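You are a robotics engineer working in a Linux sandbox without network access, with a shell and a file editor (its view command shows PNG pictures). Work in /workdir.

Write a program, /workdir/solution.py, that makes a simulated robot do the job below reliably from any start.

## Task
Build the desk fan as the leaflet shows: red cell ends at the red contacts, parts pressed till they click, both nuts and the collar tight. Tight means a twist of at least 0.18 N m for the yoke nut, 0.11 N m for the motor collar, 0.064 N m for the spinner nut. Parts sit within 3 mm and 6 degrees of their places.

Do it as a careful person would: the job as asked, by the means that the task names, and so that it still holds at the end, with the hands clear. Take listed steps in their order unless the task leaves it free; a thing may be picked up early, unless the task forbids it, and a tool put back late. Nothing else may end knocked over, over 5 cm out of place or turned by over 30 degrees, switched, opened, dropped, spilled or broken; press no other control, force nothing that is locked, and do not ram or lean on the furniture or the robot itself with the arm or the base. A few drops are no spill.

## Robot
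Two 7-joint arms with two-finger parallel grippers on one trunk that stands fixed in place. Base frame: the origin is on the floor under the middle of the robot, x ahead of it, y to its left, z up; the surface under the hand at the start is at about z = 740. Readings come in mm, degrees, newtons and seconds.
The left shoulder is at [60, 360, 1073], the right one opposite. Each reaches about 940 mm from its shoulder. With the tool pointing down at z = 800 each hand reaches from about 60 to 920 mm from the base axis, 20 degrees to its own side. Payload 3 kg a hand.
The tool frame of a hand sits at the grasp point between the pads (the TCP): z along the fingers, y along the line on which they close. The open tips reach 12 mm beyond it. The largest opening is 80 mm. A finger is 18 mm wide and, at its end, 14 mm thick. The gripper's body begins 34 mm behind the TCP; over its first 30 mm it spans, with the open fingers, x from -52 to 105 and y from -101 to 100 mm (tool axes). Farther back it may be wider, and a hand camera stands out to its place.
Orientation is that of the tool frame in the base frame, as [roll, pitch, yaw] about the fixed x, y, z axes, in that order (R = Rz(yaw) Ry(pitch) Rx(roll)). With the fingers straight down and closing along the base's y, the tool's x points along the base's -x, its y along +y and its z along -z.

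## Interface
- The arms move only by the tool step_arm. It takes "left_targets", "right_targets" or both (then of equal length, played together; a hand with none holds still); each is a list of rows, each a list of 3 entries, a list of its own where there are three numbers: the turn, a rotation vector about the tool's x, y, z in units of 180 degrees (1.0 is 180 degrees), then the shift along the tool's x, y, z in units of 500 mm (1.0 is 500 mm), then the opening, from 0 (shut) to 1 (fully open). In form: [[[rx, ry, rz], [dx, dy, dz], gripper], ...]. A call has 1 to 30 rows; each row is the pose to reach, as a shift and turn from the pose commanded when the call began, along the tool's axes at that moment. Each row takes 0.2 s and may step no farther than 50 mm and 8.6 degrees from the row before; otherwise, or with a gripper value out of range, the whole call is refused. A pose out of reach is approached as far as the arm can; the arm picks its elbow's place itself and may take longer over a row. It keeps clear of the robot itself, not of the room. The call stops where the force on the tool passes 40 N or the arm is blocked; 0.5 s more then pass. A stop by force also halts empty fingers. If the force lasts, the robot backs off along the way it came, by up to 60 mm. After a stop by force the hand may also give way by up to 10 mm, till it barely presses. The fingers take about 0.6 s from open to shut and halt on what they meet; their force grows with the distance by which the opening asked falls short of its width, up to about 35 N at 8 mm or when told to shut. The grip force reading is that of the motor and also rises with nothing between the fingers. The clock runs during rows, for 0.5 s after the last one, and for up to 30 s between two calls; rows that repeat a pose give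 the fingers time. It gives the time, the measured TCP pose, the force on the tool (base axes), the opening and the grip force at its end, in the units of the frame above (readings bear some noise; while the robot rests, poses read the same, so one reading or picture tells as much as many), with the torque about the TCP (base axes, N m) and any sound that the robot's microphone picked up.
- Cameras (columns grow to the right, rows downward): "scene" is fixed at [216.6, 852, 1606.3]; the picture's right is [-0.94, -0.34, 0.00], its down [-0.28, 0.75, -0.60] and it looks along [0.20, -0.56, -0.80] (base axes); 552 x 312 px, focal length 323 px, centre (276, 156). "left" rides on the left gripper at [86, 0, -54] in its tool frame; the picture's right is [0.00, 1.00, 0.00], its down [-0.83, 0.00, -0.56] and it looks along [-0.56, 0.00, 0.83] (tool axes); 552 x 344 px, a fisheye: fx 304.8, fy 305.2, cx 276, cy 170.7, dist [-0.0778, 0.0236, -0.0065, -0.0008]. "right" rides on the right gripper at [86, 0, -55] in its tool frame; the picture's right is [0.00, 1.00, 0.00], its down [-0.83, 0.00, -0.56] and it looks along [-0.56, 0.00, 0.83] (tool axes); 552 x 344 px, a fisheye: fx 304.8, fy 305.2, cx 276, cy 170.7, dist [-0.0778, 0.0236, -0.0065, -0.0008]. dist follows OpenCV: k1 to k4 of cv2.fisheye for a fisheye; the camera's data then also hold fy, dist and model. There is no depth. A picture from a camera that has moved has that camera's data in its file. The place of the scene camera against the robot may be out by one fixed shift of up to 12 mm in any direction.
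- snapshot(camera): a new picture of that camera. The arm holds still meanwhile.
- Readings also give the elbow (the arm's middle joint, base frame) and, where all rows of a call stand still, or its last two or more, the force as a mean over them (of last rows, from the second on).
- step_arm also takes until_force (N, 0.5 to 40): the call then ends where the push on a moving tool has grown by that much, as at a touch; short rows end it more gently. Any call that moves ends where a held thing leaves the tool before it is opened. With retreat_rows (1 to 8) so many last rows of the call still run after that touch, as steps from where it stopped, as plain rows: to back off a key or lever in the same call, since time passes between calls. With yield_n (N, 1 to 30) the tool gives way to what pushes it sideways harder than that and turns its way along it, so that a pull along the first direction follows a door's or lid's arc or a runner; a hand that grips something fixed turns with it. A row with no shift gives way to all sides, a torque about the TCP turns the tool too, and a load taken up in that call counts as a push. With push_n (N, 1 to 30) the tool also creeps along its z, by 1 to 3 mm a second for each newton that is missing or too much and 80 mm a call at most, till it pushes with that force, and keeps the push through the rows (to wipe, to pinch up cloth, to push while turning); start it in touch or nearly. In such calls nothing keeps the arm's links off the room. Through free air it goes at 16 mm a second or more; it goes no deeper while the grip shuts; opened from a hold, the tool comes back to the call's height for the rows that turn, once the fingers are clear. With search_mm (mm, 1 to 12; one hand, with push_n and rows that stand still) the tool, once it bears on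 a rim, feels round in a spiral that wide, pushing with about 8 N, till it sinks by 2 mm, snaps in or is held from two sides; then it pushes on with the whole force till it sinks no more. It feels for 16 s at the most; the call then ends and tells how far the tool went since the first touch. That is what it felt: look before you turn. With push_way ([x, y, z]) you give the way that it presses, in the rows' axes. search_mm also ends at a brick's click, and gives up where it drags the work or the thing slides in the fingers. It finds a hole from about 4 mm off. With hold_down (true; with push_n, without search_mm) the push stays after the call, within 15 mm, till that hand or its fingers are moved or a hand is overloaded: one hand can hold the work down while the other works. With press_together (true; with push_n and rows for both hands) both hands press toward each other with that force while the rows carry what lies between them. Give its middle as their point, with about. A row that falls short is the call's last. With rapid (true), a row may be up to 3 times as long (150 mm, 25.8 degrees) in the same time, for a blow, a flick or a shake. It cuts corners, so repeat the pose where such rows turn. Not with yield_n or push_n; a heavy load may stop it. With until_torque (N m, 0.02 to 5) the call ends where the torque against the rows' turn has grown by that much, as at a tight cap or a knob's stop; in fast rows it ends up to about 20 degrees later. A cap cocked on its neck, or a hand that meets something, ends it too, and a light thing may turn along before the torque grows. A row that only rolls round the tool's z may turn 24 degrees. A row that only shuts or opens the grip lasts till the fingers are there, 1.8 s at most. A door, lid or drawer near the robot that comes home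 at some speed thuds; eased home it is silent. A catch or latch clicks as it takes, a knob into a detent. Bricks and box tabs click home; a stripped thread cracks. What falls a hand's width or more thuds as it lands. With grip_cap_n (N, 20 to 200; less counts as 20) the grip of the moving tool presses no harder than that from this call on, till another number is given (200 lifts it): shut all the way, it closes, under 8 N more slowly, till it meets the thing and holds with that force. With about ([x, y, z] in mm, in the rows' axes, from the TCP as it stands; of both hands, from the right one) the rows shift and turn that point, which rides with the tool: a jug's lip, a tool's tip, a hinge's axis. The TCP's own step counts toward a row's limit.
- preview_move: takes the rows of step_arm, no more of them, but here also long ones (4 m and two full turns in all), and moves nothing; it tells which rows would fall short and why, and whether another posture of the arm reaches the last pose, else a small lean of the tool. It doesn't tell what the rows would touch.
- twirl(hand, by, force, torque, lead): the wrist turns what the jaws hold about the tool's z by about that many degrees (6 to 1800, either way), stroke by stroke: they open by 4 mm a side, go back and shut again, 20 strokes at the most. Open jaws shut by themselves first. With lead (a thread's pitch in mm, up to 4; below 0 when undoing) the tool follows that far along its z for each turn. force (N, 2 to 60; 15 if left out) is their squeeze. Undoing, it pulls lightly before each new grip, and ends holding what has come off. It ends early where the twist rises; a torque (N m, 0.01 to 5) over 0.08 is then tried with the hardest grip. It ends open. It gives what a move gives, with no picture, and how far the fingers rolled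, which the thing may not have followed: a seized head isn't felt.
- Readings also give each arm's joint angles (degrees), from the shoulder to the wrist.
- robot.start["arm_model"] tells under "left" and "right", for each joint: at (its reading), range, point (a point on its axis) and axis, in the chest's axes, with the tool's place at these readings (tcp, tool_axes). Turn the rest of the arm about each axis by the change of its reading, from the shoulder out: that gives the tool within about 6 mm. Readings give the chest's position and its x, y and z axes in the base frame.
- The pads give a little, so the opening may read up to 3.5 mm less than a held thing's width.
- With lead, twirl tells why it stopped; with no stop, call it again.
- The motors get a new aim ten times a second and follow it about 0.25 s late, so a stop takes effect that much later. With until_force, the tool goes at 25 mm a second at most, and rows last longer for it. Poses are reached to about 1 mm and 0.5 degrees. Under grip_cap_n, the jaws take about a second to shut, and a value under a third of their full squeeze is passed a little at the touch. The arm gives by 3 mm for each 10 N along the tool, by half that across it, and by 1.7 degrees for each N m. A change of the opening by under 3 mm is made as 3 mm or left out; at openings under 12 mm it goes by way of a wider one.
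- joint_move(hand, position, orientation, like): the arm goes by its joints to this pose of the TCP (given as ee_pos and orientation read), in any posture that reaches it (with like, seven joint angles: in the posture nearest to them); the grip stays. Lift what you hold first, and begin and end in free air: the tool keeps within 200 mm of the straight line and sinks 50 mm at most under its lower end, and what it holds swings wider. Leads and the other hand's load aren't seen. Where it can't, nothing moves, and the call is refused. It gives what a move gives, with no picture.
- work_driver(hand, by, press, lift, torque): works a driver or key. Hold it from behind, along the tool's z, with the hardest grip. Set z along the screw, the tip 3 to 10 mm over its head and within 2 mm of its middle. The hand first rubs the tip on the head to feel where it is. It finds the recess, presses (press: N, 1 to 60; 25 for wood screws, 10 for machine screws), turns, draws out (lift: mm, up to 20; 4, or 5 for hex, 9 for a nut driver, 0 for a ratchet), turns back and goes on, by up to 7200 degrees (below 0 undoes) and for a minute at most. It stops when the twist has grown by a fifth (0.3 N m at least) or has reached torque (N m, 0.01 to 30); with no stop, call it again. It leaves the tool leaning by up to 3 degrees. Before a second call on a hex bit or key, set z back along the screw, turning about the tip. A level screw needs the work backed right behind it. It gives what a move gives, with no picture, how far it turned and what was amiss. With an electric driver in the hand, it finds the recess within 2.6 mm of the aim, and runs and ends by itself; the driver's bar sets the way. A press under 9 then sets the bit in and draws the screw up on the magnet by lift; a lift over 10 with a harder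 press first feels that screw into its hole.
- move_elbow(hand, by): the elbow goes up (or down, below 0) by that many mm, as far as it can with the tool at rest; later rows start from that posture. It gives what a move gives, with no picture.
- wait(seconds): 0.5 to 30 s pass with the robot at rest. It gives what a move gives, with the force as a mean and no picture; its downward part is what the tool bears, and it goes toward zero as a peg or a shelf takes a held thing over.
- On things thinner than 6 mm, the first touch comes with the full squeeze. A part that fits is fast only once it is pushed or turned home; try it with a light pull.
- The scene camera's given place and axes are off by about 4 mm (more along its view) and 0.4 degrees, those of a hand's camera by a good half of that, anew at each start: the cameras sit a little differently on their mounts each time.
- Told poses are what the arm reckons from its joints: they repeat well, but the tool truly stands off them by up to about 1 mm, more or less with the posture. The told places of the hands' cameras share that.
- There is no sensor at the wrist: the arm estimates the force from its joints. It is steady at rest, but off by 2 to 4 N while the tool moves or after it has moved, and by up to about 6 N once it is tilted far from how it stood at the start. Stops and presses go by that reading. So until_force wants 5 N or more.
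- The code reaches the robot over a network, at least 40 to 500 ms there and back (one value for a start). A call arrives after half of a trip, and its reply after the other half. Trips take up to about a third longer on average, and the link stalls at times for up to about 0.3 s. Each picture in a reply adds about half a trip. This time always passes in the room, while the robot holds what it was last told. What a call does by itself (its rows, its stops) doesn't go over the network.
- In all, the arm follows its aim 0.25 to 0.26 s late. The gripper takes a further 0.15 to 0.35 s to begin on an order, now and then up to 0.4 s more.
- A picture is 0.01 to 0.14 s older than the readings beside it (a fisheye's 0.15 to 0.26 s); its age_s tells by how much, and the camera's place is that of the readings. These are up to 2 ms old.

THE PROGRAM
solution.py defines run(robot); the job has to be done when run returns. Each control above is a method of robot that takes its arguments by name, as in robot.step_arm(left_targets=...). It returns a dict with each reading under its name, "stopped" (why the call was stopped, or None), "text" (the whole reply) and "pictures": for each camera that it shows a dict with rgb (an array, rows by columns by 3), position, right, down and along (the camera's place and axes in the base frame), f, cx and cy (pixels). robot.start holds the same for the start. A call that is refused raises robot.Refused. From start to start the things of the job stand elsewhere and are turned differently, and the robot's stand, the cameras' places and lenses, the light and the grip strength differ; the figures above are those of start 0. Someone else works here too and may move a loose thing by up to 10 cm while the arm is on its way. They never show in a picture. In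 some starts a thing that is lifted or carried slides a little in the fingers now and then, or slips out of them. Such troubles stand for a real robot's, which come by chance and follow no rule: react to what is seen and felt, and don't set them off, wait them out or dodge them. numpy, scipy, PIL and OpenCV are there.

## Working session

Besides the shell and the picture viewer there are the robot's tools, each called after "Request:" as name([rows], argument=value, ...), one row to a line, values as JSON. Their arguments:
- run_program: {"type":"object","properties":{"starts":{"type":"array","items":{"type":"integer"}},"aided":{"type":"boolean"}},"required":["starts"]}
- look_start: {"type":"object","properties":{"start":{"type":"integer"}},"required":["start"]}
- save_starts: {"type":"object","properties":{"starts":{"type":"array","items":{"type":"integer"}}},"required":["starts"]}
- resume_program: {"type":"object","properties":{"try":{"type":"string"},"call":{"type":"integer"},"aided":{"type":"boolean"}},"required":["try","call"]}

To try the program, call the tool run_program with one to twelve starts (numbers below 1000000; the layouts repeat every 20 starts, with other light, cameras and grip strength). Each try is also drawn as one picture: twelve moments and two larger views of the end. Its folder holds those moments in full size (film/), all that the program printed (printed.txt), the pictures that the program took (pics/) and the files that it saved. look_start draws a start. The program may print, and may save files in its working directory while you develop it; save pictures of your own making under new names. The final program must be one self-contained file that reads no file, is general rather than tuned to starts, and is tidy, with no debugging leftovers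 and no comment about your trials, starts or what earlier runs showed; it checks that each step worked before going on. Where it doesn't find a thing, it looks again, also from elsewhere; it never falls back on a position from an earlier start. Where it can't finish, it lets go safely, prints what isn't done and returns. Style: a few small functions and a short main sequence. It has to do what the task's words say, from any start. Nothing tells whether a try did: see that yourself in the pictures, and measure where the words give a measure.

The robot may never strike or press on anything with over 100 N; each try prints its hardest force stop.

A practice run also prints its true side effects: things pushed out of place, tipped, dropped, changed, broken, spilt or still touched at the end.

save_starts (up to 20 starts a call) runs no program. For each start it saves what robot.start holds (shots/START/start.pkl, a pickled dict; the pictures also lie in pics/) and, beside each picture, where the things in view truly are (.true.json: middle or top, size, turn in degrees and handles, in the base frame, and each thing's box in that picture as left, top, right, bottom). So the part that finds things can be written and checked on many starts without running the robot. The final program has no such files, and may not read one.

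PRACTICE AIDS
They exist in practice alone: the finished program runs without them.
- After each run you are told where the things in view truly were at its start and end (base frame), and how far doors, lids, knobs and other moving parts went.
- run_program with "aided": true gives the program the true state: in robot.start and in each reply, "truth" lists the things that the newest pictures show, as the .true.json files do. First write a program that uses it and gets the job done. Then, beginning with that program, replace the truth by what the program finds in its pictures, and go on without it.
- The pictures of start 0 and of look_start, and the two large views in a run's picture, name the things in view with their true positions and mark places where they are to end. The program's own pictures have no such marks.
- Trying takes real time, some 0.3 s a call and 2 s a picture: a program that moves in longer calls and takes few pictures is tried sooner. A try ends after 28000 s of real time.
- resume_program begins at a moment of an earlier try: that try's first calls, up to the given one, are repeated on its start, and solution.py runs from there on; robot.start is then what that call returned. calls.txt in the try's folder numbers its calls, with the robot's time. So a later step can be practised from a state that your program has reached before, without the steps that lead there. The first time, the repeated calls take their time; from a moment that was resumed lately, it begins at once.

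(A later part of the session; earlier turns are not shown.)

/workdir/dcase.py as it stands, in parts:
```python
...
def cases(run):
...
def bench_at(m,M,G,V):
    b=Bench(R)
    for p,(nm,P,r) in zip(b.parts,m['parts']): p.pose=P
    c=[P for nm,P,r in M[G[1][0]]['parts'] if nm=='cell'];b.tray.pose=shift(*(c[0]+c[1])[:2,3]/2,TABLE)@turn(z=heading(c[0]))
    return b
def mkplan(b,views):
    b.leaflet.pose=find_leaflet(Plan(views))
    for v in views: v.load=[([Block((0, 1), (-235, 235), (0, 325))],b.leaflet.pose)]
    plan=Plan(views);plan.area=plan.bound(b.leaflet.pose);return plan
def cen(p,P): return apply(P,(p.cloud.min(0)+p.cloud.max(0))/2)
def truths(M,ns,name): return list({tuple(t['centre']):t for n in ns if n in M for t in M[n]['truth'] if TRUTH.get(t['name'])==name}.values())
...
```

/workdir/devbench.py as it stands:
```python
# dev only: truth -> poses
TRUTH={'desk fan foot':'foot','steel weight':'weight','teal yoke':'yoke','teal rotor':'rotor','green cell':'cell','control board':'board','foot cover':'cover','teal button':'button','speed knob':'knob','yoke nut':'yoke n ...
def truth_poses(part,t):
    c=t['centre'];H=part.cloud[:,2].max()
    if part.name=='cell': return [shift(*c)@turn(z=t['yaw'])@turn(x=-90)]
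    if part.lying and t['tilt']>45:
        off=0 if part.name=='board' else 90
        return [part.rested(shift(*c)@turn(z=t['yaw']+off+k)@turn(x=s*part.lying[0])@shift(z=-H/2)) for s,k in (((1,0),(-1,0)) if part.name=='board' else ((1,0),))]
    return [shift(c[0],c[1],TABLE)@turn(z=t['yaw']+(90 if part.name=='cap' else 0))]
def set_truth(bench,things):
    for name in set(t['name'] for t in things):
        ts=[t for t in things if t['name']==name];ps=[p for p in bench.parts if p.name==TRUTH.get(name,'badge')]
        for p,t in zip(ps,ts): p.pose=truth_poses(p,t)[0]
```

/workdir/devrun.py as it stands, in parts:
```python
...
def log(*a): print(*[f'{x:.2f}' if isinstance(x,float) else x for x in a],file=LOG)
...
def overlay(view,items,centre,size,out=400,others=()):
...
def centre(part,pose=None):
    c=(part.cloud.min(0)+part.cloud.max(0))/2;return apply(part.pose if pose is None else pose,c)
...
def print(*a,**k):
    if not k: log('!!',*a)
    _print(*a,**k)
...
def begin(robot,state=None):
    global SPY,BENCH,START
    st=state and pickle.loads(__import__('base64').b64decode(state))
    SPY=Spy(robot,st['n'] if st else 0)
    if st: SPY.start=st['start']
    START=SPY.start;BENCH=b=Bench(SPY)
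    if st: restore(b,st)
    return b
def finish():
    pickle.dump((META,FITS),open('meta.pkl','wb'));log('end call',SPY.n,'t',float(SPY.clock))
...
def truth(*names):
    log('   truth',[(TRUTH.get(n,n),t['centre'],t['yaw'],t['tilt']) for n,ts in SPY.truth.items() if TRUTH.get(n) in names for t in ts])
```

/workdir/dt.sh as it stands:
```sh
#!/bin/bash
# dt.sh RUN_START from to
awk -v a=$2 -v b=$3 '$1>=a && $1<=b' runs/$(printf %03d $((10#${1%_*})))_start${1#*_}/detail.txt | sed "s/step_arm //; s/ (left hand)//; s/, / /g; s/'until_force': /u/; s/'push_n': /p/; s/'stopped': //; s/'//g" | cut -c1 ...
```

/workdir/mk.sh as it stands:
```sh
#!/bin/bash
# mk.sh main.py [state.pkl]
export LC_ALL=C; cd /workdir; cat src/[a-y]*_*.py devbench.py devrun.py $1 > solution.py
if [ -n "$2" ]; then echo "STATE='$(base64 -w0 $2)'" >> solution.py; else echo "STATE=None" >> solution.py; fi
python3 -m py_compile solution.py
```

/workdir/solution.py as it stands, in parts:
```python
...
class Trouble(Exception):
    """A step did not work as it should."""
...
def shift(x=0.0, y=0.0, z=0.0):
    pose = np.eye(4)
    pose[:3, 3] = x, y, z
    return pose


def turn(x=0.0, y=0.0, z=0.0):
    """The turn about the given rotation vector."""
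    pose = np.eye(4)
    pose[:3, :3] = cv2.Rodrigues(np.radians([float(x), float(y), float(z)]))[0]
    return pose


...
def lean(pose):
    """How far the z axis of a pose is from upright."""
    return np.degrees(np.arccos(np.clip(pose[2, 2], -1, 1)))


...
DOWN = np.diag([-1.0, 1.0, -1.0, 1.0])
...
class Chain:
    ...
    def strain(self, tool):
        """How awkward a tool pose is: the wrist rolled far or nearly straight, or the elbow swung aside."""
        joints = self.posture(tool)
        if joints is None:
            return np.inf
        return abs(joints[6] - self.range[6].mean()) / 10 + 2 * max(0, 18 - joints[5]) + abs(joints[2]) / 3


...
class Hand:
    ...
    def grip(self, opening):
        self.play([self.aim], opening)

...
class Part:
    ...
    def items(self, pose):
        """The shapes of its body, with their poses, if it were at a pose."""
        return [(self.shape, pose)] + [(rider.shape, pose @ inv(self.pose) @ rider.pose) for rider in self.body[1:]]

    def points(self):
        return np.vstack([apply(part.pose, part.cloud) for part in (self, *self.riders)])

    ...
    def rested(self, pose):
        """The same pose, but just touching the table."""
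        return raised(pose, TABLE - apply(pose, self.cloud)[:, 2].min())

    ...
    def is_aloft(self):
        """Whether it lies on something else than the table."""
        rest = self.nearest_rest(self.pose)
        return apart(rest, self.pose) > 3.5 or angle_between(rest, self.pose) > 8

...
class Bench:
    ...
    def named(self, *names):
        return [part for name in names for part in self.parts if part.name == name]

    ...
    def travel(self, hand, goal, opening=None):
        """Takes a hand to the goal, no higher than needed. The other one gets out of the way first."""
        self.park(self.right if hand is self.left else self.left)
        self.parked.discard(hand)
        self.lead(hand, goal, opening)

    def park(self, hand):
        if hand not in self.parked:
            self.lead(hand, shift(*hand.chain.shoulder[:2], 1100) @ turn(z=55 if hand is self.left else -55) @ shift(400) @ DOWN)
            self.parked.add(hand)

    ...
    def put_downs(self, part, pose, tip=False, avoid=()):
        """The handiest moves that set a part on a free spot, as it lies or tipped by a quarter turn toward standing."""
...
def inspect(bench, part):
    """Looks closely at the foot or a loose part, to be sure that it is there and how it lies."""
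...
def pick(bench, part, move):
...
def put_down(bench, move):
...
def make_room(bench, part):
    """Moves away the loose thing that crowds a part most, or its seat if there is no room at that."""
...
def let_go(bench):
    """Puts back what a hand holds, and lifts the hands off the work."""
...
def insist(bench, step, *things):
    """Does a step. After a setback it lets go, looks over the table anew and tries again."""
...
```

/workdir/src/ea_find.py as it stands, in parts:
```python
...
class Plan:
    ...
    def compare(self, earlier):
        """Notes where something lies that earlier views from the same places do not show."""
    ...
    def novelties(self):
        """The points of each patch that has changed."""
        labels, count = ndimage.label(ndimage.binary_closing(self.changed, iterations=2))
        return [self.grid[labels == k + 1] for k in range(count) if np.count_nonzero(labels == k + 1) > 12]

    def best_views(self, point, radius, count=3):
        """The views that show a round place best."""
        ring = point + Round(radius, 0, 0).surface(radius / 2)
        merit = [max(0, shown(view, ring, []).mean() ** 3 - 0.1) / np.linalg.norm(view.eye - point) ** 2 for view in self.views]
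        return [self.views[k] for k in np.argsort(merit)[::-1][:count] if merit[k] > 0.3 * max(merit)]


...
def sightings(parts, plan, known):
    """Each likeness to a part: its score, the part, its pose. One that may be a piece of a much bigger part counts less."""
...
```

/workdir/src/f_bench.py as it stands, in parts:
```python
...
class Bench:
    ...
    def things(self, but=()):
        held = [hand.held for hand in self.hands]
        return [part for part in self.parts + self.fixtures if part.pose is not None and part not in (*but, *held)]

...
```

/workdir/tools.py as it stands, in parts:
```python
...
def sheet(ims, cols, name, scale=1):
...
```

```bash
cd /workdir && cp drop.py drop1.py && cat > drop.py <<'E'
CASES=[('weight','cover',42),('collar','rotor',45),('board','guard',40),('cell','foot',40),('badge','guard',35),('board','foot',38),
       ('board','cover',60),('motor','guard',55),('weight','foot',38),('collar','guard',55),('cap','rotor',40),('board','tray',20),
       ('board','foot',42),('weight','tray',10),('spinner nut','rotor',40),('motor','cover',45),('yoke nut','cover',45),('board','rotor',40)]
def case(b,part,target,off):
    if not case.dropped:
        inspect(b,part);a=np.radians(case.angle);at=target.pose[:3,3]+[off*np.cos(a),off*np.sin(a),0]
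        goals=[shift(*at[:2],min(target.points()[:,2].max(),775)+45)@turn(z=y)@DOWN for y in range(0,360,30)]
        ok=lambda h:min(h.chain.strain(g) for g in goals)<25 and (h is b.left or at[1]<200)
        move=next((m for m in b.put_downs(part,part.pose) if ok(m.hand)),None)
        if not move: print('skipped');return
        pick(b,part,move);h=move.hand
        b.travel(h,min(goals,key=h.chain.strain));part.pose,part.tumbled=part.rested(h.pose@h.hold),True;h.held=None;h.grip(80);case.dropped=True
        raise Trouble('dropped on purpose')
    for q in b.named(part.name): q.tumbled=True
    for _ in range(4):
        inspect(b,part);truth(part.name);log('   believed',centre(part),'lean',lean(part.pose),part.is_aloft())
        if not part.is_aloft(): return
        move=next(b.put_downs(part,part.pose),None)
        if not move: log('   make room');make_room(b,part);continue
        pick(b,part,move);put_down(b,move)
    raise Trouble('still aloft')
def run(robot):
    b=begin(robot,STATE)
    try:
        insist(b,find_all);insist(b,calibrate,b.right,b.named('guard','cover','foot'));insist(b,calibrate,b.left,b.named('foot'));insist(b,find_all)
        k={(507,186):0,(623,126):1,(517,248):2}
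        k=min(k.items(),key=lambda e:np.hypot(*(b.foot.pose[:2,3]-e[0])))[1]
        for n,(name,target,off) in enumerate(CASES[6*k:6*k+6]):
            case.dropped=False;case.angle=200+77*n;part=b.named(name)[0];target=b.tray if target=='tray' else b.named(target)[0]
            log('== case',name,target.name,SPY.n);pickle.dump((META,FITS),open('meta.pkl','wb'))
            try: insist(b,case,part,target,off);print('ok',name,target.name,b.setbacks)
            except Trouble: print('FAILED',name,target.name);let_go(b)
    except Exception: log(traceback.format_exc());print('crash')
    for step in (let_go, lambda bench: bench.park(bench.left)):
        with suppress(Trouble, robot.Refused): step(b)
    finish()
E
./mk.sh drop.py && echo built
```

```text
built
```

Request:
run_program(starts=[126,127,129], aided=true)

```text
start 126: the program ran to its end; ended at 1243 s after 523 calls; force stops 0; side effects: none; picture: runs/049_start126/film.png
truly, at the start (base frame, mm): desk fan foot middle [507.0, 186.0, 769.0], turned 4.0 degrees; steel weight middle [534.0, 633.0, 750.0], turned 33.0 degrees; teal yoke middle [318.0, 576.0, 789.0], turned 136.0 degrees; teal rotor middle [351.0, -26.0, 752.0], turned -86.0 degrees; green cell middle [340.0, 213.0, 754.0], turned -51.0 degrees; green cell middle [367.0, 178.0, 754.0], turned -51.0 degrees; foot cover middle [293.0, 345.0, 755.0], turned -86.0 degrees; teal button middle [321.0, 123.0, 745.0], turned -60.0 degrees; speed knob middle [244.0, 171.0, 746.0], turned 63.0 degrees; yoke nut middle [335.0, -178.0, 749.0], turned -169.0 degrees; fan drum middle [506.0, 375.0, 774.0], turned 16.0 degrees; pivot cap middle [578.0, 6.0, 747.0], turned -148.0 degrees; pivot cap middle [443.0,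 -334.0, 747.0], turned 85.0 degrees; fan motor middle [500.0, -74.0, 756.0], turned -175.0 degrees; motor collar middle [488.0, -225.0, 750.0], turned 63.0 degrees; spinner nut middle [249.0, -7.0, 746.0], turned 55.0 degrees
truly, at the end (base frame, mm): desk fan foot middle [511.0, 184.0, 769.0], turned 10.0 degrees; steel weight middle [534.0, 633.0, 750.0], turned 33.0 degrees; teal yoke middle [318.0, 576.0, 789.0], turned 136.0 degrees; green cell middle [610.0, 495.0, 749.0], turned -170.0 degrees; green cell middle [368.0, 178.0, 754.0], turned -52.0 degrees; control board middle [554.0, 323.0, 746.0], turned 81.0 degrees; foot cover middle [293.0, 345.0, 755.0], turned -86.0 degrees; fan drum middle [479.0, 464.0, 774.0], turned 16.0 degrees; pivot cap middle [443.0, -334.0, 747.0], turned 85.0 degrees; fan guard middle [628.0, -196.0, 752.0], turned -90.0 degrees; cell cradle middle [290.0, -930.0, 744.0], turned -90.0 degrees
skipped
ok weight cover 0
Setback: dropped on purpose
ok collar rotor 1
Setback: dropped on purpose
Setback: the board is not where it should be
ok board guard 2
Setback: dropped on purpose
ok cell foot 1
Setback: dropped on purpose
ok badge guard 1
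Setback: dropped on purpose
Setback: the fingers missed the board
ok board foot 2

start 127: the program ran to its end; ended at 1883 s after 788 calls; force stops 0; side effects: none; picture: runs/049_start127/film.png
truly, at the start (base frame, mm): desk fan foot middle [623.0, 126.0, 769.0], turned -176.0 degrees; steel weight middle [495.0, 572.0, 750.0], turned -138.0 degrees; teal yoke middle [643.0, 564.0, 789.0], turned 14.0 degrees; teal rotor middle [467.0, -74.0, 752.0], turned 6.0 degrees; green cell middle [413.0, 225.0, 754.0], turned -93.0 degrees; green cell middle [411.0, 181.0, 754.0], turned -93.0 degrees; control board middle [458.0, 105.0, 746.0], turned 176.0 degrees; foot cover middle [445.0, 373.0, 755.0], turned -86.0 degrees; teal button middle [469.0, 144.0, 745.0], turned -39.0 degrees; speed knob middle [394.0, 83.0, 746.0], turned -66.0 degrees; yoke nut middle [579.0, -199.0, 749.0], turned 55.0 degrees; fan drum middle [638.0, 348.0, 774.0], turned -97.0 degrees; pivot cap middle [758.0, -190.0, 747.0], turned -72.0 degrees; pivot cap middle [757.0, -293.0, 747.0], turned -178.0 degrees; fan motor middle [661.0, -201.0, 756.0], turned -70.0 degrees; motor collar middle [535.0, -320.0, 750.0], turned -140.0 degrees
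truly, at the end (base frame, mm): desk fan foot middle [623.0, 126.0, 769.0], turned -176.0 degrees; steel weight middle [562.0, 277.0, 750.0], turned 147.0 degrees; teal yoke middle [643.0, 564.0, 789.0], turned 14.0 degrees; teal rotor middle [466.0, -74.0, 752.0], turned 5.0 degrees; green cell middle [413.0, 225.0, 754.0], turned -93.0 degrees; green cell middle [411.0, 181.0, 754.0], turned -93.0 degrees; control board middle [392.0, 350.0, 756.0], turned 167.0 degrees; foot cover middle [450.0, 378.0, 755.0], turned -89.0 degrees; speed knob middle [394.0, 83.0, 746.0], turned -66.0 degrees; yoke nut middle [579.0, -199.0, 749.0], turned 55.0 degrees; fan drum middle [633.0, 433.0, 774.0], turned -56.0 degrees; pivot cap middle [511.0, 86.0, 751.0], turned 162.0 degrees; pivot cap middle [757.0, -293.0, 747.0], turned -178.0 degrees; fan motor middle [539.0, 8.0, 756.0], turned -177.0 degrees; motor collar middle [698.0, 64.0, 751.0], turned 131.0 degrees; spinner nut middle [410.0, -236.0, 746.0], turned 59.0 degrees
Setback: dropped on purpose
Setback: the fingers met something on their way to the board
Setback: the fingers met something on their way to the board
Setback: the fingers missed the board
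Setback: the fingers missed the board
Setback: the board is not where it should be
Setback: the board is not where it should be
FAILED board cover
Setback: dropped on purpose
ok motor guard 1
Setback: dropped on purpose
ok weight foot 1
Setback: dropped on purpose
ok collar guard 1
Setback: dropped on purpose
ok cap rotor 1
Setback: the fingers met something on their way to the board
Setback: the fingers missed the board
Setback: the fingers missed the board
skipped
ok board tray 3

start 129: the program ran to its end; ended at 1653 s after 695 calls; force stops 0; side effects: none; picture: runs/049_start129/film.png
truly, at the start (base frame, mm): desk fan foot middle [517.0, 248.0, 769.0], turned 174.0 degrees; steel weight middle [354.0, 576.0, 750.0], turned -66.0 degrees; teal yoke middle [419.0, 659.0, 789.0], turned 177.0 degrees; teal rotor middle [386.0, 34.0, 752.0], turned -90.0 degrees; green cell middle [344.0, 326.0, 754.0], turned -91.0 degrees; green cell middle [343.0, 282.0, 754.0], turned -91.0 degrees; control board middle [310.0, 194.0, 746.0], turned 32.0 degrees; foot cover middle [377.0, 448.0, 755.0], turned -101.0 degrees; teal button middle [431.0, 138.0, 745.0], turned 74.0 degrees; speed knob middle [364.0, -174.0, 746.0], turned -61.0 degrees; yoke nut middle [398.0, -109.0, 749.0], turned -88.0 degrees; fan drum middle [569.0, 441.0, 774.0], turned -89.0 degrees; pivot cap middle [663.0, -26.0, 747.0], turned 158.0 degrees; pivot cap middle [379.0, 200.0, 747.0], turned 7.0 degrees; fan motor middle [549.0, -206.0, 756.0], turned 62.0 degrees; motor collar middle [597.0, -100.0, 750.0], turned -124.0 degrees
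truly, at the end (base frame, mm): desk fan foot middle [520.0, 229.0, 769.0], turned 152.0 degrees; steel weight middle [354.0, 576.0, 750.0], turned -66.0 degrees; teal yoke middle [419.0, 659.0, 789.0], turned 177.0 degrees; teal rotor middle [324.0, -300.0, 752.0], turned -90.0 degrees; green cell middle [344.0, 326.0, 754.0], turned -91.0 degrees; green cell middle [343.0, 282.0, 754.0], turned -91.0 degrees; control board middle [285.0, -328.0, 756.0], turned -50.0 degrees; foot cover middle [377.0, 448.0, 755.0], turned -101.0 degrees; speed knob middle [364.0, -174.0, 746.0], turned -61.0 degrees; yoke nut middle [398.0, -109.0, 749.0], turned -88.0 degrees; fan drum middle [753.0, 589.0, 774.0], turned -25.0 degrees; pivot cap middle [663.0, -26.0, 747.0], turned 158.0 degrees; pivot cap middle [379.0, 200.0, 747.0], turned 7.0 degrees; fan motor middle [571.0, 640.0, 756.0], turned 30.0 degrees; motor collar middle [597.0, -100.0, 750.0], turned -124.0 degrees; spinner nut middle [436.0, -2.0, 752.0], turned -162.0 degrees
Setback: dropped on purpose
Setback: the fingers met something on their way to the board
ok board foot 2
skipped
ok weight tray 0
Setback: dropped on purpose
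ok spinner nut rotor 1
Setback: dropped on purpose
ok motor cover 1
skipped
ok yoke nut cover 0
Setback: dropped on purpose
Setback: the board is not where it should be
Setback: the board is not where it should be
Setback: the fingers missed the board
Setback: the board is not where it should be
Setback: the board is not where it should be
Setback: the board is not where it should be
FAILED board rotor
```

```bash
cd /workdir && cp old/final_run48.py solution.py
```

```text
(no output)
```

```bash
cd /workdir && awk '/== case board cover/,/== case motor/' runs/049_start127/log.txt | grep -v '^$' | cut -c1-210 | head -70; echo; awk '/== case board rotor/,0' runs/049_start129/log.txt | grep -v '^$' | cut -c1-210 | head -60
```

```text
== case board cover 78
  fit inspect 80 board  share 0.62 moved [-0.5  0.6 -0. ] [-0.  -0.   0.1]   err [ 0.8  1.5 -0.1] y-0.2 tilt101
  fit inspect 80 board  share 0.65 moved [ 0.1  0.  -1. ] [ 0. -0. -0.] z+1.0  err [ 0.9  1.5 -1.1] y-0.2 tilt101
 pick board left tilt 0 0 stage 1 [538.  38.]
  fit pick 86 board  share 0.60 moved [ 0.2  1.4 -0. ] [-0.   0.   0.6]   err [ 1.   2.9 -0.1] y0.3 tilt101
  fit pick 86 board  share 0.62 moved [-0.1 -0.9 -1. ] [-0.  -0.  -0.1] z+1.0  err [ 0.9  2.  -1.1] y0.2 tilt101
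  fit pick 91 board  share 0.55 moved [-0.3  0.4 -0.4] [-0.   0.   0.4] z+0.5  err [ 0.4  1.7 -0.7] y-0.2 tilt101
   width 49.10
!! Setback: dropped on purpose
  fit inspect 127 board  share 0.67 moved [ 1.4 -1.7 -0.6] [ 5.3 -3.1  2. ] z+1.3 5s err [-0.   0.8 -1. ] y0.3 tilt107
  fit inspect 127 board  share 0.68 moved [ 0.  0. -0.] [ 0. -0.  0.] z+1.3  err [-0.   0.8 -1. ] y0.3 tilt107
   truth [('board', [377.0, 344.0, 756.0], -161.0, 107)]
   believed [377.  344.8 755. ] lean 106.35 True
 pick board left tilt 0 0 stage 1 [514. 686.]
  fit pick 133 board  share 0.69 moved [ 0.5  0.2 -0.3] [-0.2 -0.3 -0.2] z+1.8  err [ 0.5  1.  -1.4] y0.2 tilt107
!! Setback: the fingers met something on their way to the board
  fit inspect 168 board  share 0.65 moved [ 1.3 -1.3  0.5] [0.7 0.5 0.4] z+1.0  err [ 0.   0.9 -0.7] y1.1 tilt106
  fit inspect 168 board  share 0.65 moved [-0.  0.  0.] [ 0. -0.  0.] z+1.0  err [ 0.   0.9 -0.7] y1.1 tilt106
   truth [('board', [377.0, 344.0, 756.0], -162.0, 106)]
   believed [377.  344.9 755.3] lean 105.79 True
 pick board left tilt 15 43 stage 1 [514. 686.]
  fit pick 174 board  share 0.75 moved [ 0.4 -0.1 -0.9] [-0.5  0.1 -0.3] z+1.9  err [ 0.5  0.8 -1.7] y1.0 tilt106
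!! Setback: the fingers met something on their way to the board
  fit inspect 208 board  share 0.69 moved [ 1.8 -1.4  0.3] [2.  0.8 1.1] z+1.5 3s err [ 0.3  0.8 -0.9] y0.5 tilt105
  fit inspect 208 board  share 0.69 moved [-0. -0. -0.] [ 0.1 -0.1  0.1] z+1.5  err [ 0.2  0.8 -0.9] y0.5 tilt105
   truth [('board', [378.0, 345.0, 756.0], -161.0, 105)]
   believed [378.2 345.8 755.1] lean 104.00 True
 pick board left tilt 0 0 stage 1 [514. 686.]
  fit pick 215 board  share 0.72 moved [-1.3 -0.2  0.8] [-0.3 -2.  -0.3] z+1.4  err [-0.9  0.6 -0.3] y0.7 tilt105
  fit pick 215 board  share 0.56 moved [0.9 0.1 1.2] [-2.3 -0.6 -1.5] z+0.4  err [-0.6  0.6  0.3] y1.6 tilt105
!! Setback: the fingers missed the board
  fit inspect 252 board  share 0.65 moved [-0.1 -1.6 -1.6] [1.1 1.8 1. ] z+1.4 3s err [ 0.4  1.6 -1. ] y1.1 tilt106
  fit inspect 252 board  share 0.65 moved [0. 0. 0.] [ 0.  -0.1  0. ] z+1.4  err [ 0.4  1.6 -1. ] y1.1 tilt106
   truth [('board', [376.0, 351.0, 756.0], -159.0, 106)]
   believed [376.4 352.6 755. ] lean 105.61 True
 pick board left tilt 15 15 stage 1 [514. 686.]
  fit pick 258 board  share 0.74 moved [ 0.2 -0.1 -0.7] [-0.5 -0.5 -0.4] z+2.3  err [ 0.7  1.5 -1.8] y1.0 tilt106
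  fit pick 258 board  share 0.67 moved [0.  0.2 0.1] [-0.1  0.5 -0.1] z+2.0  err [ 0.7  1.7 -1.7] y0.9 tilt106
!! Setback: the fingers missed the board
  fit inspect 293 board  share 0.33 moved [-9.7 -4.7  8.1] [ -7.1 -11.2  13.5] z-3.8 3s err [292.5 -12.7   5.8] y12.5 tilt105
  fit inspect 293 board  share 0.31 moved [0.  0.1 0.1] [ 0.1 -0.1  0. ] z-3.9  err [292.5 -12.6   5.8] y12.5 tilt105
   truth [('board', [392.0, 350.0, 756.0], 167.0, 105)]
   believed [684.5 337.4 761.8] lean 13.25 True
   make room
  fit inspect 299 drum  share 0.61 moved [ 1.3 -1.4 -0. ] [-0.   0.   0.3]   err [-0.1  1.   0.9] y0.7
  fit inspect 299 drum  share 0.91 moved [ 0.3  0.1 -1.8] [ 0.   0.  -0.2] z+1.8  err [ 0.1  1.2 -0.9] y0.5
 pick drum left tilt 0 0 stage 0 [562. 686.]
  fit pick 303 drum  share 0.56 moved [-0.6 -0.  -0. ] [-0.  -0.   0.4]   err [-0.4  1.1  0.9] y0.9
  fit pick 303 drum  share 0.69 moved [ 0.5 -0.2 -1.5] [ 0.  -0.  -0.3] z+1.5  err [ 0.   0.9 -0.6] y0.6
  fit pick 308 drum  share 0.61 moved [-0.1 -0.2  0. ] [-0.  -0.   0.1] z+1.5  err [-0.2  0.9 -1.6] y0.5
   width 2.60
  fit inspect 317 board  share 0.02 moved [ 0.5 -1.   0.5] [-3.2  0.3  0.1] z-3.0  err [293.  -12.9   6.2] y12.7 tilt105
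!! Setback: the board is not where it should be
  fit inspect 352 board  share 0.28 moved [-9.9  0.8 15.7] [ 8.4 17.1 63.6] z-12.4  err [213.4 364.9  13.1] y13.1 tilt105
  fit inspect 352 board  share 0.30 moved [-0.1 -0.3  0.2] [-1.1  0.4  0.3] z-12.1  err [213.4 364.9  13.2] y13.5 tilt105
   truth [('board', [392.0, 350.0, 756.0], 167.0, 105)]
   believed [605.4 714.9 769.2] lean 18.67 True
   make room
  fit inspect 358 drum  share 0.63 moved [ 1.7 -1.3 -0. ] [-0.  0. -0.]   err [-0.4  1.   0.9] y-0.2
  fit inspect 358 drum  share 0.89 moved [-0.   0.1 -1.4] [-0.   0.   0.1] z+1.4  err [-0.4  1.1 -0.5] y-0.1
 pick drum left tilt 0 0 stage 0 [658. 398.]
  fit pick 362 drum  share 0.52 moved [ 0.8 -0.6  0. ] [-0.  -0.  -0.4]   err [0.4 0.5 0.9] y-0.5
  fit pick 362 drum  share 0.60 moved [ 0.  -0.2 -1.2] [0.  0.  0.5] z+1.2  err [ 0.4  0.3 -0.3] y-0.1
  fit pick 367 drum  share 0.53 moved [-0.3  0.5 -0.3] [ 0.   0.  -0.9] z+0.8  err [-0.1  0.5 -0.9] y0.8
   width 2.60
  fit inspect 376 board  share 0.04 moved [3.3 8.5 4.4] [-1.1  0.1  1.3] z-15.9  err [216.7 373.7  17.6] y14.8 tilt105
!! Setback: the board is not where it should be
!! FAILED board cover
== case motor guard 383

== case board rotor 348
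  fit inspect 350 board  share 0.63 moved [-0.8  1.9 -0. ] [ 0.   0.  -0.8]   err [ 0.1  0.6 -0.1] y0.2 tilt101
  fit inspect 350 board  share 0.73 moved [ 0.1 -0.3 -1.2] [ 0.  -0.  -0.1] z+1.2  err [ 0.2  0.3 -1.3] y0.2 tilt101
 pick board left tilt 0 0 stage 1 [634. 158.]
  fit pick 356 board  share 0.75 moved [-0.5  0.8 -0. ] [-0. -0.  0.]   err [-0.3  1.  -0.1] y0.2 tilt101
  fit pick 356 board  share 0.82 moved [ 0.5 -0.9 -1.5] [-0.  -0.  -0.1] z+1.5  err [ 0.2  0.1 -1.6] y0.1 tilt101
  fit pick 361 board  share 0.74 moved [0.2 0.1 0.2] [ 0. -0. -1.] z+1.7  err [ 0.6 -0.6 -1.9] y0.1 tilt100
   width 49.10
!! Setback: dropped on purpose
  fit inspect 397 board  share 0.38 moved [ -9.  -14.3   8. ] [ -10.  -120.8  115.1] z-10.2 3s err [320.6 760.1  13.7] y35.6 tilt110
  fit inspect 397 board  share 0.36 moved [ 0.1 -0.1 -0.2] [-0.5 -0.   0.6] z-9.9  err [320.6 760.1  13.5] y36.3 tilt110
   truth [('board', [285.0, -328.0, 756.0], -50.0, 110)]
   believed [605.6 432.1 769.5] lean 13.61 True
 pick board left tilt 0 13 stage 0 [682. 566.]
  fit pick 403 board  share 0.21 moved [-0.5  1.2 -0.6] [2.  1.8 2.8] z-10.6  err [320.4 760.8  13.1] y38.9 tilt110
!! Setback: the board is not where it should be
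  fit inspect 436 board  share 0.35 moved [-5.5 -9.1 -8.2] [ 13.5  -1.6 -89.3] z-7.2 3s err [317.4 750.8   5.7] y38.5 tilt110
  fit inspect 436 board  share 0.34 moved [-0.1  0.   0.1] [-0.   0.2  0. ] z-7.3  err [317.4 750.8   5.8] y38.5 tilt110
   truth [('board', [285.0, -328.0, 756.0], -50.0, 110)]
   believed [602.4 422.8 761.8] lean 1.62 True
   make room
  fit inspect 444 drum  share 0.71 moved [ 1.1  0.2 -0. ] [-0.   0.  -0.2]   err [0.6 0.7 0.9] y-0.3
  fit inspect 444 drum  share 0.92 moved [ 0.1  0.  -1.5] [-0.  -0.  -0.2] z+1.5  err [ 0.7  0.7 -0.6] y-0.5
 pick drum left tilt 0 0 stage 0 [754. 566.]
  fit pick 448 drum  share 0.64 moved [-0.2  0.2 -0. ] [-0.  -0.   0.2]   err [0.5 1.  0.9] y-0.4
  fit pick 448 drum  share 0.69 moved [ 0.2 -0.2 -1.4] [-0.  -0.  -0.2] z+1.4  err [ 0.8  0.8 -0.5] y-0.5
  fit pick 453 drum  share 0.69 moved [0.1 0.1 0.3] [ 0.  0. -0.] z+1.7  err [ 0.9 -0.1 -1.8] y-0.5
   width 2.60
  fit inspect 462 board  share 0.00 moved [ 0.6  0.5 -0.6] [ 0.2 -4.4  2.3] z-6.8  err [316.9 751.2   5.2] y40.8 tilt110
!! Setback: the board is not where it should be
  fit inspect 499 board  share 0.27 moved [ 7.8 -3.  15.7] [  25.5    7.2 -102.5] z-4.9  err [455.9 952.8  12.6] y-16.8 tilt110
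  fit inspect 499 board  share 0.27 moved [-0.1 -0.  -0. ] [-0.3  0.3 -0.1] z-5.0  err [455.9 952.8  12.6] y-16.8 tilt110
   truth [('board', [285.0, -328.0, 756.0], -50.0, 110)]
   believed [740.9 624.8 768.6] lean 22.62 True
 pick board left tilt 0 0 stage 0 [610. 470.]
  fit pick 505 board  share 0.36 moved [-0.9 -1.   0.3] [ 1.7  2.  -4.4] z-5.6  err [455.1 951.7  12.8] y-22.1 tilt110
  fit pick 505 board  share 0.26 moved [ 0.2 -0.2 -0.5] [ 0.4  0.6 -0.7] z-5.2  err [455.4 951.4  12.3] y-23.0 tilt110
!! Setback: the fingers missed the board
  fit inspect 540 board  share 0.29 moved [12.6 -9.7 -8.6] [-20.1  12.5  22.1] z-5.1  err [471.8 946.1   4.7] y1.0 tilt110
  fit inspect 540 board  share 0.25 moved [-0.1 -0.4  0.8] [ 0.1 -1.   0.2] z-6.4  err [471.5 945.7   5.5] y1.2 tilt110
   truth [('board', [285.0, -328.0, 756.0], -50.0, 110)]
   believed [756.5 617.7 761.5] lean 2.95 True
   make room
  fit inspect 546 drum  share 0.72 moved [-0.3  0.4 -0. ] [-0.   0.  -0.2]   err [0.5 0.3 0.9] y-0.4
  fit inspect 546 drum  share 0.92 moved [ 0.1  0.1 -1.3] [0.  0.  0.1] z+1.3  err [ 0.6  0.4 -0.4] y-0.3
 pick drum left tilt 0 0 stage 0 [586. 470.]
  fit pick 550 drum  share 0.65 moved [-0.1 -0.1 -0. ] [ 0.   0.  -0.2]   err [0.5 0.2 0.9] y-0.5
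  fit pick 550 drum  share 0.67 moved [ 0.2  0.3 -0.7] [ 0.  -0.   0.3] z+0.7  err [0.7 0.5 0.2] y-0.2
  fit pick 555 drum  share 0.75 moved [ 0.  -0.3  0.3] [-0.  -0.   0.5] z+1.0  err [-0.5  0.3 -1.1] y-0.7
   width 2.60
  fit inspect 564 board  share 0.00 moved [-1.6  2.1 -0. ] [-0.2 -0.4  1.3] z-6.5  err [469.8 947.8   5.5] y2.5 tilt110
!! Setback: the board is not where it should be
  fit inspect 599 board  share 0.29 moved [-2.5 -2.  19.7] [ -0.9   1.8 -12.7] z-19.2  err [358.4 811.8  17.7] y-35.5 tilt110
  fit inspect 599 board  share 0.30 moved [ 0.  -0.  -0.3] [-0.1 -0.2  0.5] z-18.9  err [358.4 811.8  17.4] y-35.1 tilt110
   truth [('board', [285.0, -328.0, 756.0], -50.0, 110)]
   believed [643.4 483.8 773.4] lean 1.87 True
   make room
  fit inspect 605 drum  share 0.61 moved [-0.  -0.5 -0. ] [0.  0.  0.1]   err [-0.3  0.2  0.9] y-0.3
  fit inspect 605 drum  share 0.93 moved [ 0.2 -0.  -1.6] [-0.  -0.   0.1] z+1.6  err [-0.1  0.2 -0.7] y-0.2
 pick drum left tilt 0 0 stage 0 [682. 758.]
```

```bash
cd /workdir && export OMP_NUM_THREADS=1 && cat dcase.py; for r in "133 138" "174 178" "215 222" "258 265"; do ./dt.sh 049_start127 $r | cut -c1-230; echo; done; python3 - <<'E'
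import cv2,numpy as np,glob
d='runs/049_start127/'
ns=[int(f[-8:-4]) for f in sorted(glob.glob(d+'p0*.png'))]
pick=lambda a:[n for n in ns if n>=a]
L=[pick(127)[0],pick(127)[1],pick(127)[2],133,215,pick(216)[0],258,pick(259)[0]]
ims=[cv2.putText(cv2.imread(d+f'p{n:04d}.png'),str(n),(5,20),0,.7,(0,255,255),2) for n in L]
cv2.imwrite('v/bc.png',np.vstack([np.hstack(ims[k:k+2]) for k in range(0,8,2)]))
E
```

```text
from dev import *
import re,time,dev
exec(open('devbench.py').read())
class R: start=pickle.load(open('shots/1/start.pkl','rb'))
def cases(run):
    d=glob.glob(f'runs/{run}')[0];M,F=pickle.load(open(d+'/meta.pkl','rb'));fitted={n for n,_,_ in F}
    ns=[n for n in sorted(M) if abs(M[n]['tool'][2,3]-1050)<4 and n not in fitted];G=[]
    for n in ns:
        if G and n-G[-1][-1]<7 and not (M[n]['side']=='right' and M[G[-1][-1]]['side']=='left'): G[-1].append(n)
        else: G.append([n])
    G=[g for g in G if len(g)>8]
    V=lambda n:View(dict(M[n],rgb=cv2.imread(f'{d}/p{n:04d}.png')[:,:,::-1]),M[n]['mount'])
    starts=[(m[1],int(m[2])) for l in open(d+'/log.txt') if (m:=re.match(r'== case (.*) (\d+)',l))]
    for (name,n0),(_,n1) in zip(starts,starts[1:]+[(0,1e9)]):
        gi=[i for i,g in enumerate(G) if n0<g[0]<n1]
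        yield name,d,M,F,G,gi,V,n0,n1
def bench_at(m,M,G,V):
    b=Bench(R)
    for p,(nm,P,r) in zip(b.parts,m['parts']): p.pose=P
    c=[P for nm,P,r in M[G[1][0]]['parts'] if nm=='cell'];b.tray.pose=shift(*(c[0]+c[1])[:2,3]/2,TABLE)@turn(z=heading(c[0]))
    return b
def mkplan(b,views):
    b.leaflet.pose=find_leaflet(Plan(views))
    for v in views: v.load=[([Block((0, 1), (-235, 235), (0, 325))],b.leaflet.pose)]
    plan=Plan(views);plan.area=plan.bound(b.leaflet.pose);return plan
def cen(p,P): return apply(P,(p.cloud.min(0)+p.cloud.max(0))/2)
def truths(M,ns,name): return list({tuple(t['centre']):t for n in ns if n in M for t in M[n]['truth'] if TRUTH.get(t['name'])==name}.values())
if __name__=='__main__':
    ims=[]
    for run in sys.argv[1:]:
        for name,d,M,F,G,gi,V,n0,n1 in cases(run):
            g=G[gi[0]];b=bench_at(M[g[0]],M,G,V);p=[q for q in b.parts if name.startswith(q.name)][0]
            ts=truths(M,g,p.name);c=min((t['centre'] for t in ts),key=lambda c:np.linalg.norm(c-p.pose[:3,3]),default=p.pose[:3,3]);c=np.array(c)
            vs=[V(n) for n in g];v=min((v for v in vs if v.sees(c[None],30)[0]),key=lambda v:np.linalg.norm(v.eye-c))
            im=overlay(v,[],c,130,260);cv2.putText(im,name,(3,14),0,.5,(255,0,0),1);ims.append(im)
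    sheet(ims,6,'v/a.png')



awk: fatal: cannot open file `runs/049_startstart127/detail.txt' for reading: No such file or directory
awk: fatal: cannot open file `runs/049_startstart127/detail.txt' for reading: No such file or directory
awk: fatal: cannot open file `runs/049_startstart127/detail.txt' for reading: No such file or directory
awk: fatal: cannot open file `runs/049_startstart127/detail.txt' for reading: No such file or directory
```

View /workdir/v/bc.png

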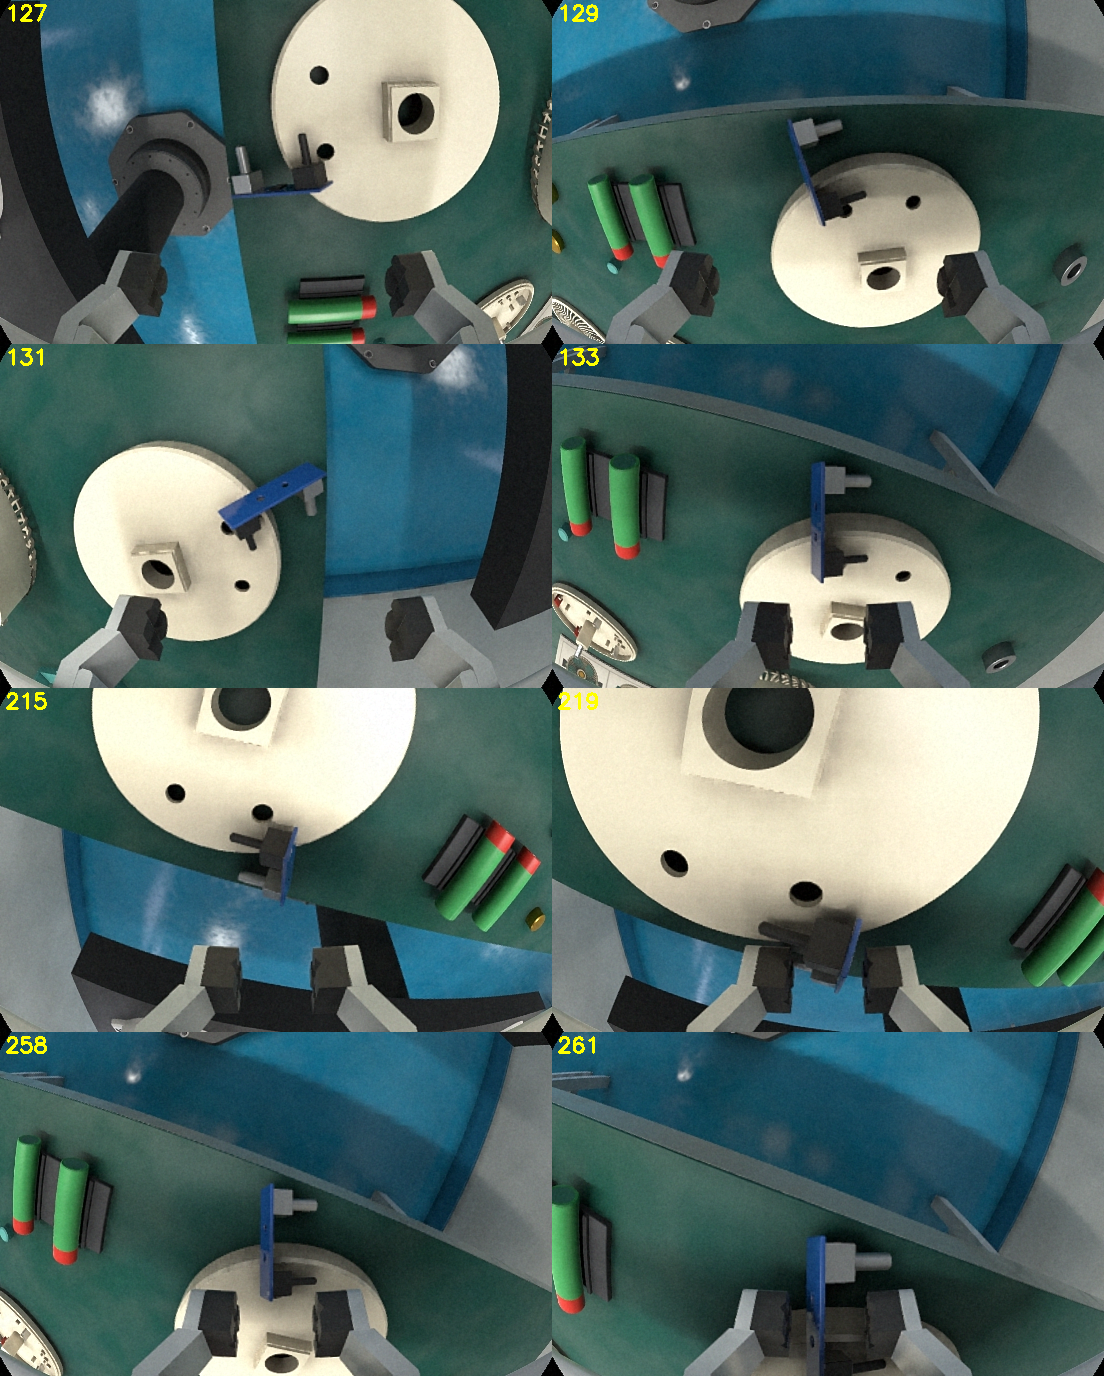

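```bash
cd /workdir && awk '($1>=133&&$1<=138)||($1>=174&&$1<=180)||($1>=215&&$1<=222)||($1>=258&&$1<=264)' runs/049_start127/detail.txt | cut -c1-220
```

```text
134 329.1 step_arm l 2 {'until_force': 9} [379.4, 338.2, 774.1] [-179.7, 0.3, -161.1] F [0.4, 0.6, 1.5] T [-0.01, 0.09, 0.1] w 24.6 0.1 
135 330.6 step_arm l 5 {'until_force': 9} [379.0, 338.1, 770.3] [-179.8, 0.3, -160.7] F [-0.5, 1.7, 4.4] T [-0.01, -0.01, 0.03] w 24.9 0.3 
136 331.4 step_arm l 1  [379.0, 338.1, 770.4] [-179.8, 0.2, -160.7] F [1.1, 1.4, -1.1] T [-0.16, 0.05, -0.05] w 24.6 0.0 
137 332.4 step_arm l 1  [379.0, 338.1, 770.4] [-179.8, 0.2, -160.6] F [1.2, 1.4, -1.3] T [-0.14, 0.09, -0.07] w 31.7 0.1 
138 333.4 step_arm l 1  [379.3, 337.3, 810.1] [-179.7, 0.3, -160.6] F [0.4, 1.7, -2.3] T [-0.15, 0.04, 0.09] w 31.7 0.0 
175 431.6 step_arm l 2 {'until_force': 9} [377.9, 338.4, 776.3] [-179.9, -15.1, -176.0] F [0.9, 2.0, -0.5] T [-0.16, 0.03, 0.06] w 26.8 0.0 
176 433.2 step_arm l 5 {'until_force': 9} [377.9, 338.8, 772.6] [-179.4, -15.3, -176.6] F [-1.1, 3.2, 2.5] T [-0.2, -0.04, 0.11] w 26.8 0.4 {'stopped': 'row 5 (left hand): touch'}
177 434.5 step_arm l 3 {'until_force': 9} [378.4, 338.9, 772.6] [-179.3, -14.9, -176.7] F [0.1, 2.7, 1.2] T [-0.15, -0.03, 0.02] w 26.8 0.2 {'stopped': 'row 3 (left hand): touch'}
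178 435.3 step_arm l 1  [378.7, 339.2, 772.3] [-179.2, -14.9, -176.7] F [1.0, 2.4, -0.7] T [-0.19, -0.07, -0.02] w 26.8 0.1 
179 436.5 step_arm l 1  [378.8, 339.2, 772.4] [-179.2, -14.9, -176.7] F [1.0, 2.3, -1.0] T [-0.2, -0.01, 0.03] w 33.9 0.1 
180 437.3 step_arm l 1  [377.8, 338.9, 812.4] [-179.2, -14.8, -176.6] F [1.4, 0.5, -3.0] T [-0.02, 0.16, -0.05] w 33.9 0.0 
216 541.8 step_arm l 2 {'until_force': 9} [378.0, 338.6, 775.7] [179.0, -1.5, 19.4] F [0.4, 1.7, 0.3] T [-0.09, 0.03, 0.06] w 24.0 0.1 
217 543.5 step_arm l 5 {'until_force': 9} [378.9, 338.7, 769.4] [179.0, -1.6, 19.4] F [0.0, 1.3, -0.4] T [-0.03, 0.0, 0.13] w 24.0 0.1 {'stopped': 'row 5 (left hand): touch'}
218 544.3 step_arm l 1 {'until_force': 9} [378.8, 339.0, 768.6] [179.0, -2.2, 18.9] F [0.7, 1.2, -0.8] T [-0.1, 0.1, 0.02] w 24.0 0.4 
220 545.5 step_arm l 1  [379.1, 338.8, 768.9] [179.0, -2.3, 18.9] F [1.0, 0.8, -0.8] T [-0.11, 0.12, 0.06] w 1.3 38.7 
221 546.3 step_arm l 1  [379.0, 338.8, 768.9] [179.0, -2.3, 18.9] F [0.7, 0.9, -0.9] T [-0.14, 0.08, 0.07] w 1.3 39.3 
222 547.3 step_arm l 1  [379.0, 338.9, 768.8] [179.0, -2.3, 18.9] F [0.8, 1.1, -1.4] T [-0.13, 0.07, 0.06] w 14.3 0.1 
259 652.1 step_arm l 2 {'until_force': 9} [378.3, 345.3, 770.4] [-179.3, -14.3, -158.7] F [0.7, 1.1, 0.7] T [-0.1, 0.08, -0.05] w 25.5 0.1 
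260 653.7 step_arm l 5 {'until_force': 9} [379.4, 345.4, 762.8] [-179.3, -14.8, -158.3] F [0.7, 2.3, -1.0] T [-0.16, 0.03, 0.02] w 25.5 0.1 
262 655.0 step_arm l 1  [379.5, 345.4, 762.9] [-179.3, -14.7, -158.3] F [0.7, 1.9, -0.8] T [-0.1, 0.04, -0.02] w 2.2 39.4 
263 655.8 step_arm l 1  [379.5, 345.4, 762.9] [-179.3, -14.7, -158.3] F [0.7, 2.0, -1.0] T [-0.09, 0.05, 0.0] w 2.2 38.9 
264 657.0 step_arm l 1  [379.5, 345.4, 762.9] [-179.3, -14.7, -158.3] F [0.9, 2.0, -0.8] T [-0.1, 0.08, 0.02] w 14.3 0.0 
```

```bash
cd /workdir && export OMP_NUM_THREADS=1 && cat > fs2.py <<'E'
from dev2 import *
ims=[]
for run,nm in (('049_start127','board cover'),('049_start129','board rotor'),('049_start126','board guard')):
  for ci,(name,d,M,F,G,gi,V,n0,n1) in enumerate(cases(run)):
    if name!=nm: continue
    for i in gi[:6]:
        g=G[i];b=bench_at(M[g[0]],M,G,V);p=b.parts[1];p.tumbled=True
        t=(truths(M,g,'board') or truths(M,[n for n in M if g[-1]<n<n1],'board') or [None])[0]
        c=np.array(t['centre']) if t else np.array([285.,-328,756])
        plan=mkplan(b,[V(n) for n in g]);plan.compare([V(n) for n in G[i%2]])
        S=sorted(((s,P) for s,_,P in sightings([p],plan,b.things())),key=lambda e:-e[0])
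        ix=np.unravel_index(np.linalg.norm(plan.grid[...,:2]-c[:2],axis=2).argmin(),plan.area.shape)
        vs=plan.best_views(c,35)
        print(run,g[0],c,'last',cen(p,p.pose).round(),'area',plan.area[ix],'views',len(vs),[(round(s,2),tuple(cen(p,P)[:2].round().astype(int).tolist()),round(lean(P))) for s,P in S[:4]],sorted((round(np.linalg.norm(a-c[:2])),round(s)) for a,s in map(span,plan.novelties()))[:2],flush=True)
        if vs and (i==gi[0] or g[0]>260 and len(ims)<4): ims+=[overlay(v,[],c,160,300) for v in (vs*2)[:2]]
sheet(ims,4,'v/a.png')
E
python3 fs2.py
```

```text
049_start127 100 [377. 344. 756.] last [388. 353. 746.] area True views 3 [(np.float64(0.68), (376, 346), 111), (np.float64(0.26), (375, 351), 101), (np.float64(0.25), (702, 333), 0), (np.float64(0.15), (658, -202), 0)] [(7, 55)]
049_start127 141 [377. 344. 756.] last [378. 345. 755.] area True views 3 [(np.float64(0.89), (376, 346), 107), (np.float64(0.71), (376, 346), 111), (np.float64(0.28), (373, 349), 101), (np.float64(0.21), (663, 391), 0)] [(5, 58), (268, 17)]
049_start127 183 [378. 345. 756.] last [378. 345. 754.] area True views 3 [(np.float64(0.92), (377, 347), 106), (np.float64(0.3), (378, 351), 101), (np.float64(0.24), (703, 339), 0)] [(25, 98), (79, 18)]
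049_start127 227 [376. 351. 756.] last [378. 346. 756.] area True views 3 [(np.float64(0.44), (377, 354), 107), (np.float64(0.26), (373, 355), 0), (np.float64(0.2), (657, 397), 0), (np.float64(0.17), (541, -318), 101)] [(46, 137), (49, 11)]
049_start127 268 [392. 350. 756.] last [377. 353. 754.] area True views 3 [(np.float64(0.27), (697, 341), 0), (np.float64(0.23), (695, 376), 101), (np.float64(0.21), (430, 369), 130)] [(39, 134), (45, 16)]
049_start127 327 [392. 350. 756.] last [684. 337. 762.] area True views 3 [(np.float64(0.51), (611, 714), 0), (np.float64(0.31), (395, 357), 101), (np.float64(0.22), (435, 361), 130), (np.float64(0.17), (541, -318), 101)] [(40, 136), (46, 16)]
049_start129 372 [ 285. -328.  756.] last [ 291. -328.  746.] area True views 3 [(np.float64(0.23), (620, 431), 101)] [(45, 129), (361, 30)]
049_start129 409 [ 285. -328.  756.] last [606. 432. 770.] area True views 3 [(np.float64(0.37), (606, 434), 14), (np.float64(0.24), (621, 439), 101)] [(45, 129), (360, 29)]
049_start129 474 [ 285. -328.  756.] last [602. 423. 762.] area True views 3 [(np.float64(0.4), (736, 632), 0)] [(45, 129), (361, 30)]
049_start129 515 [ 285. -328.  756.] last [740. 623. 768.] area True views 3 [] [(46, 127), (359, 28)]
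049_start129 574 [ 285. -328.  756.] last [756. 618. 762.] area True views 3 [(np.float64(0.38), (646, 486), 0), (np.float64(0.36), (643, 443), 0), (np.float64(0.27), (282, -329), 101)] [(46, 128), (360, 29)]
049_start129 633 [ 285. -328.  756.] last [643. 484. 773.] area True views 3 [(np.float64(0.46), (634, 802), 101), (np.float64(0.38), (760, 748), 0), (np.float64(0.16), (603, -99), 101)] [(45, 128), (359, 27)]
049_start126 174 [ 663. -204.  761.] last [ 661. -203.  749.] area True views 3 [(np.float64(0.49), (658, -193), 5), (np.float64(0.48), (665, -208), 86), (np.float64(0.16), (573, 401), 0)] [(5, 58), (297, 57)]
049_start126 231 [ 457. -177.  746.] last [ 455. -158.  746.] area True views 3 [(np.float64(0.63), (457, -176), 101), (np.float64(0.62), (458, -176), 101), (np.float64(0.61), (457, -176), 101), (np.float64(0.42), (458, -176), 101)] [(8, 55), (172, 144)]
```

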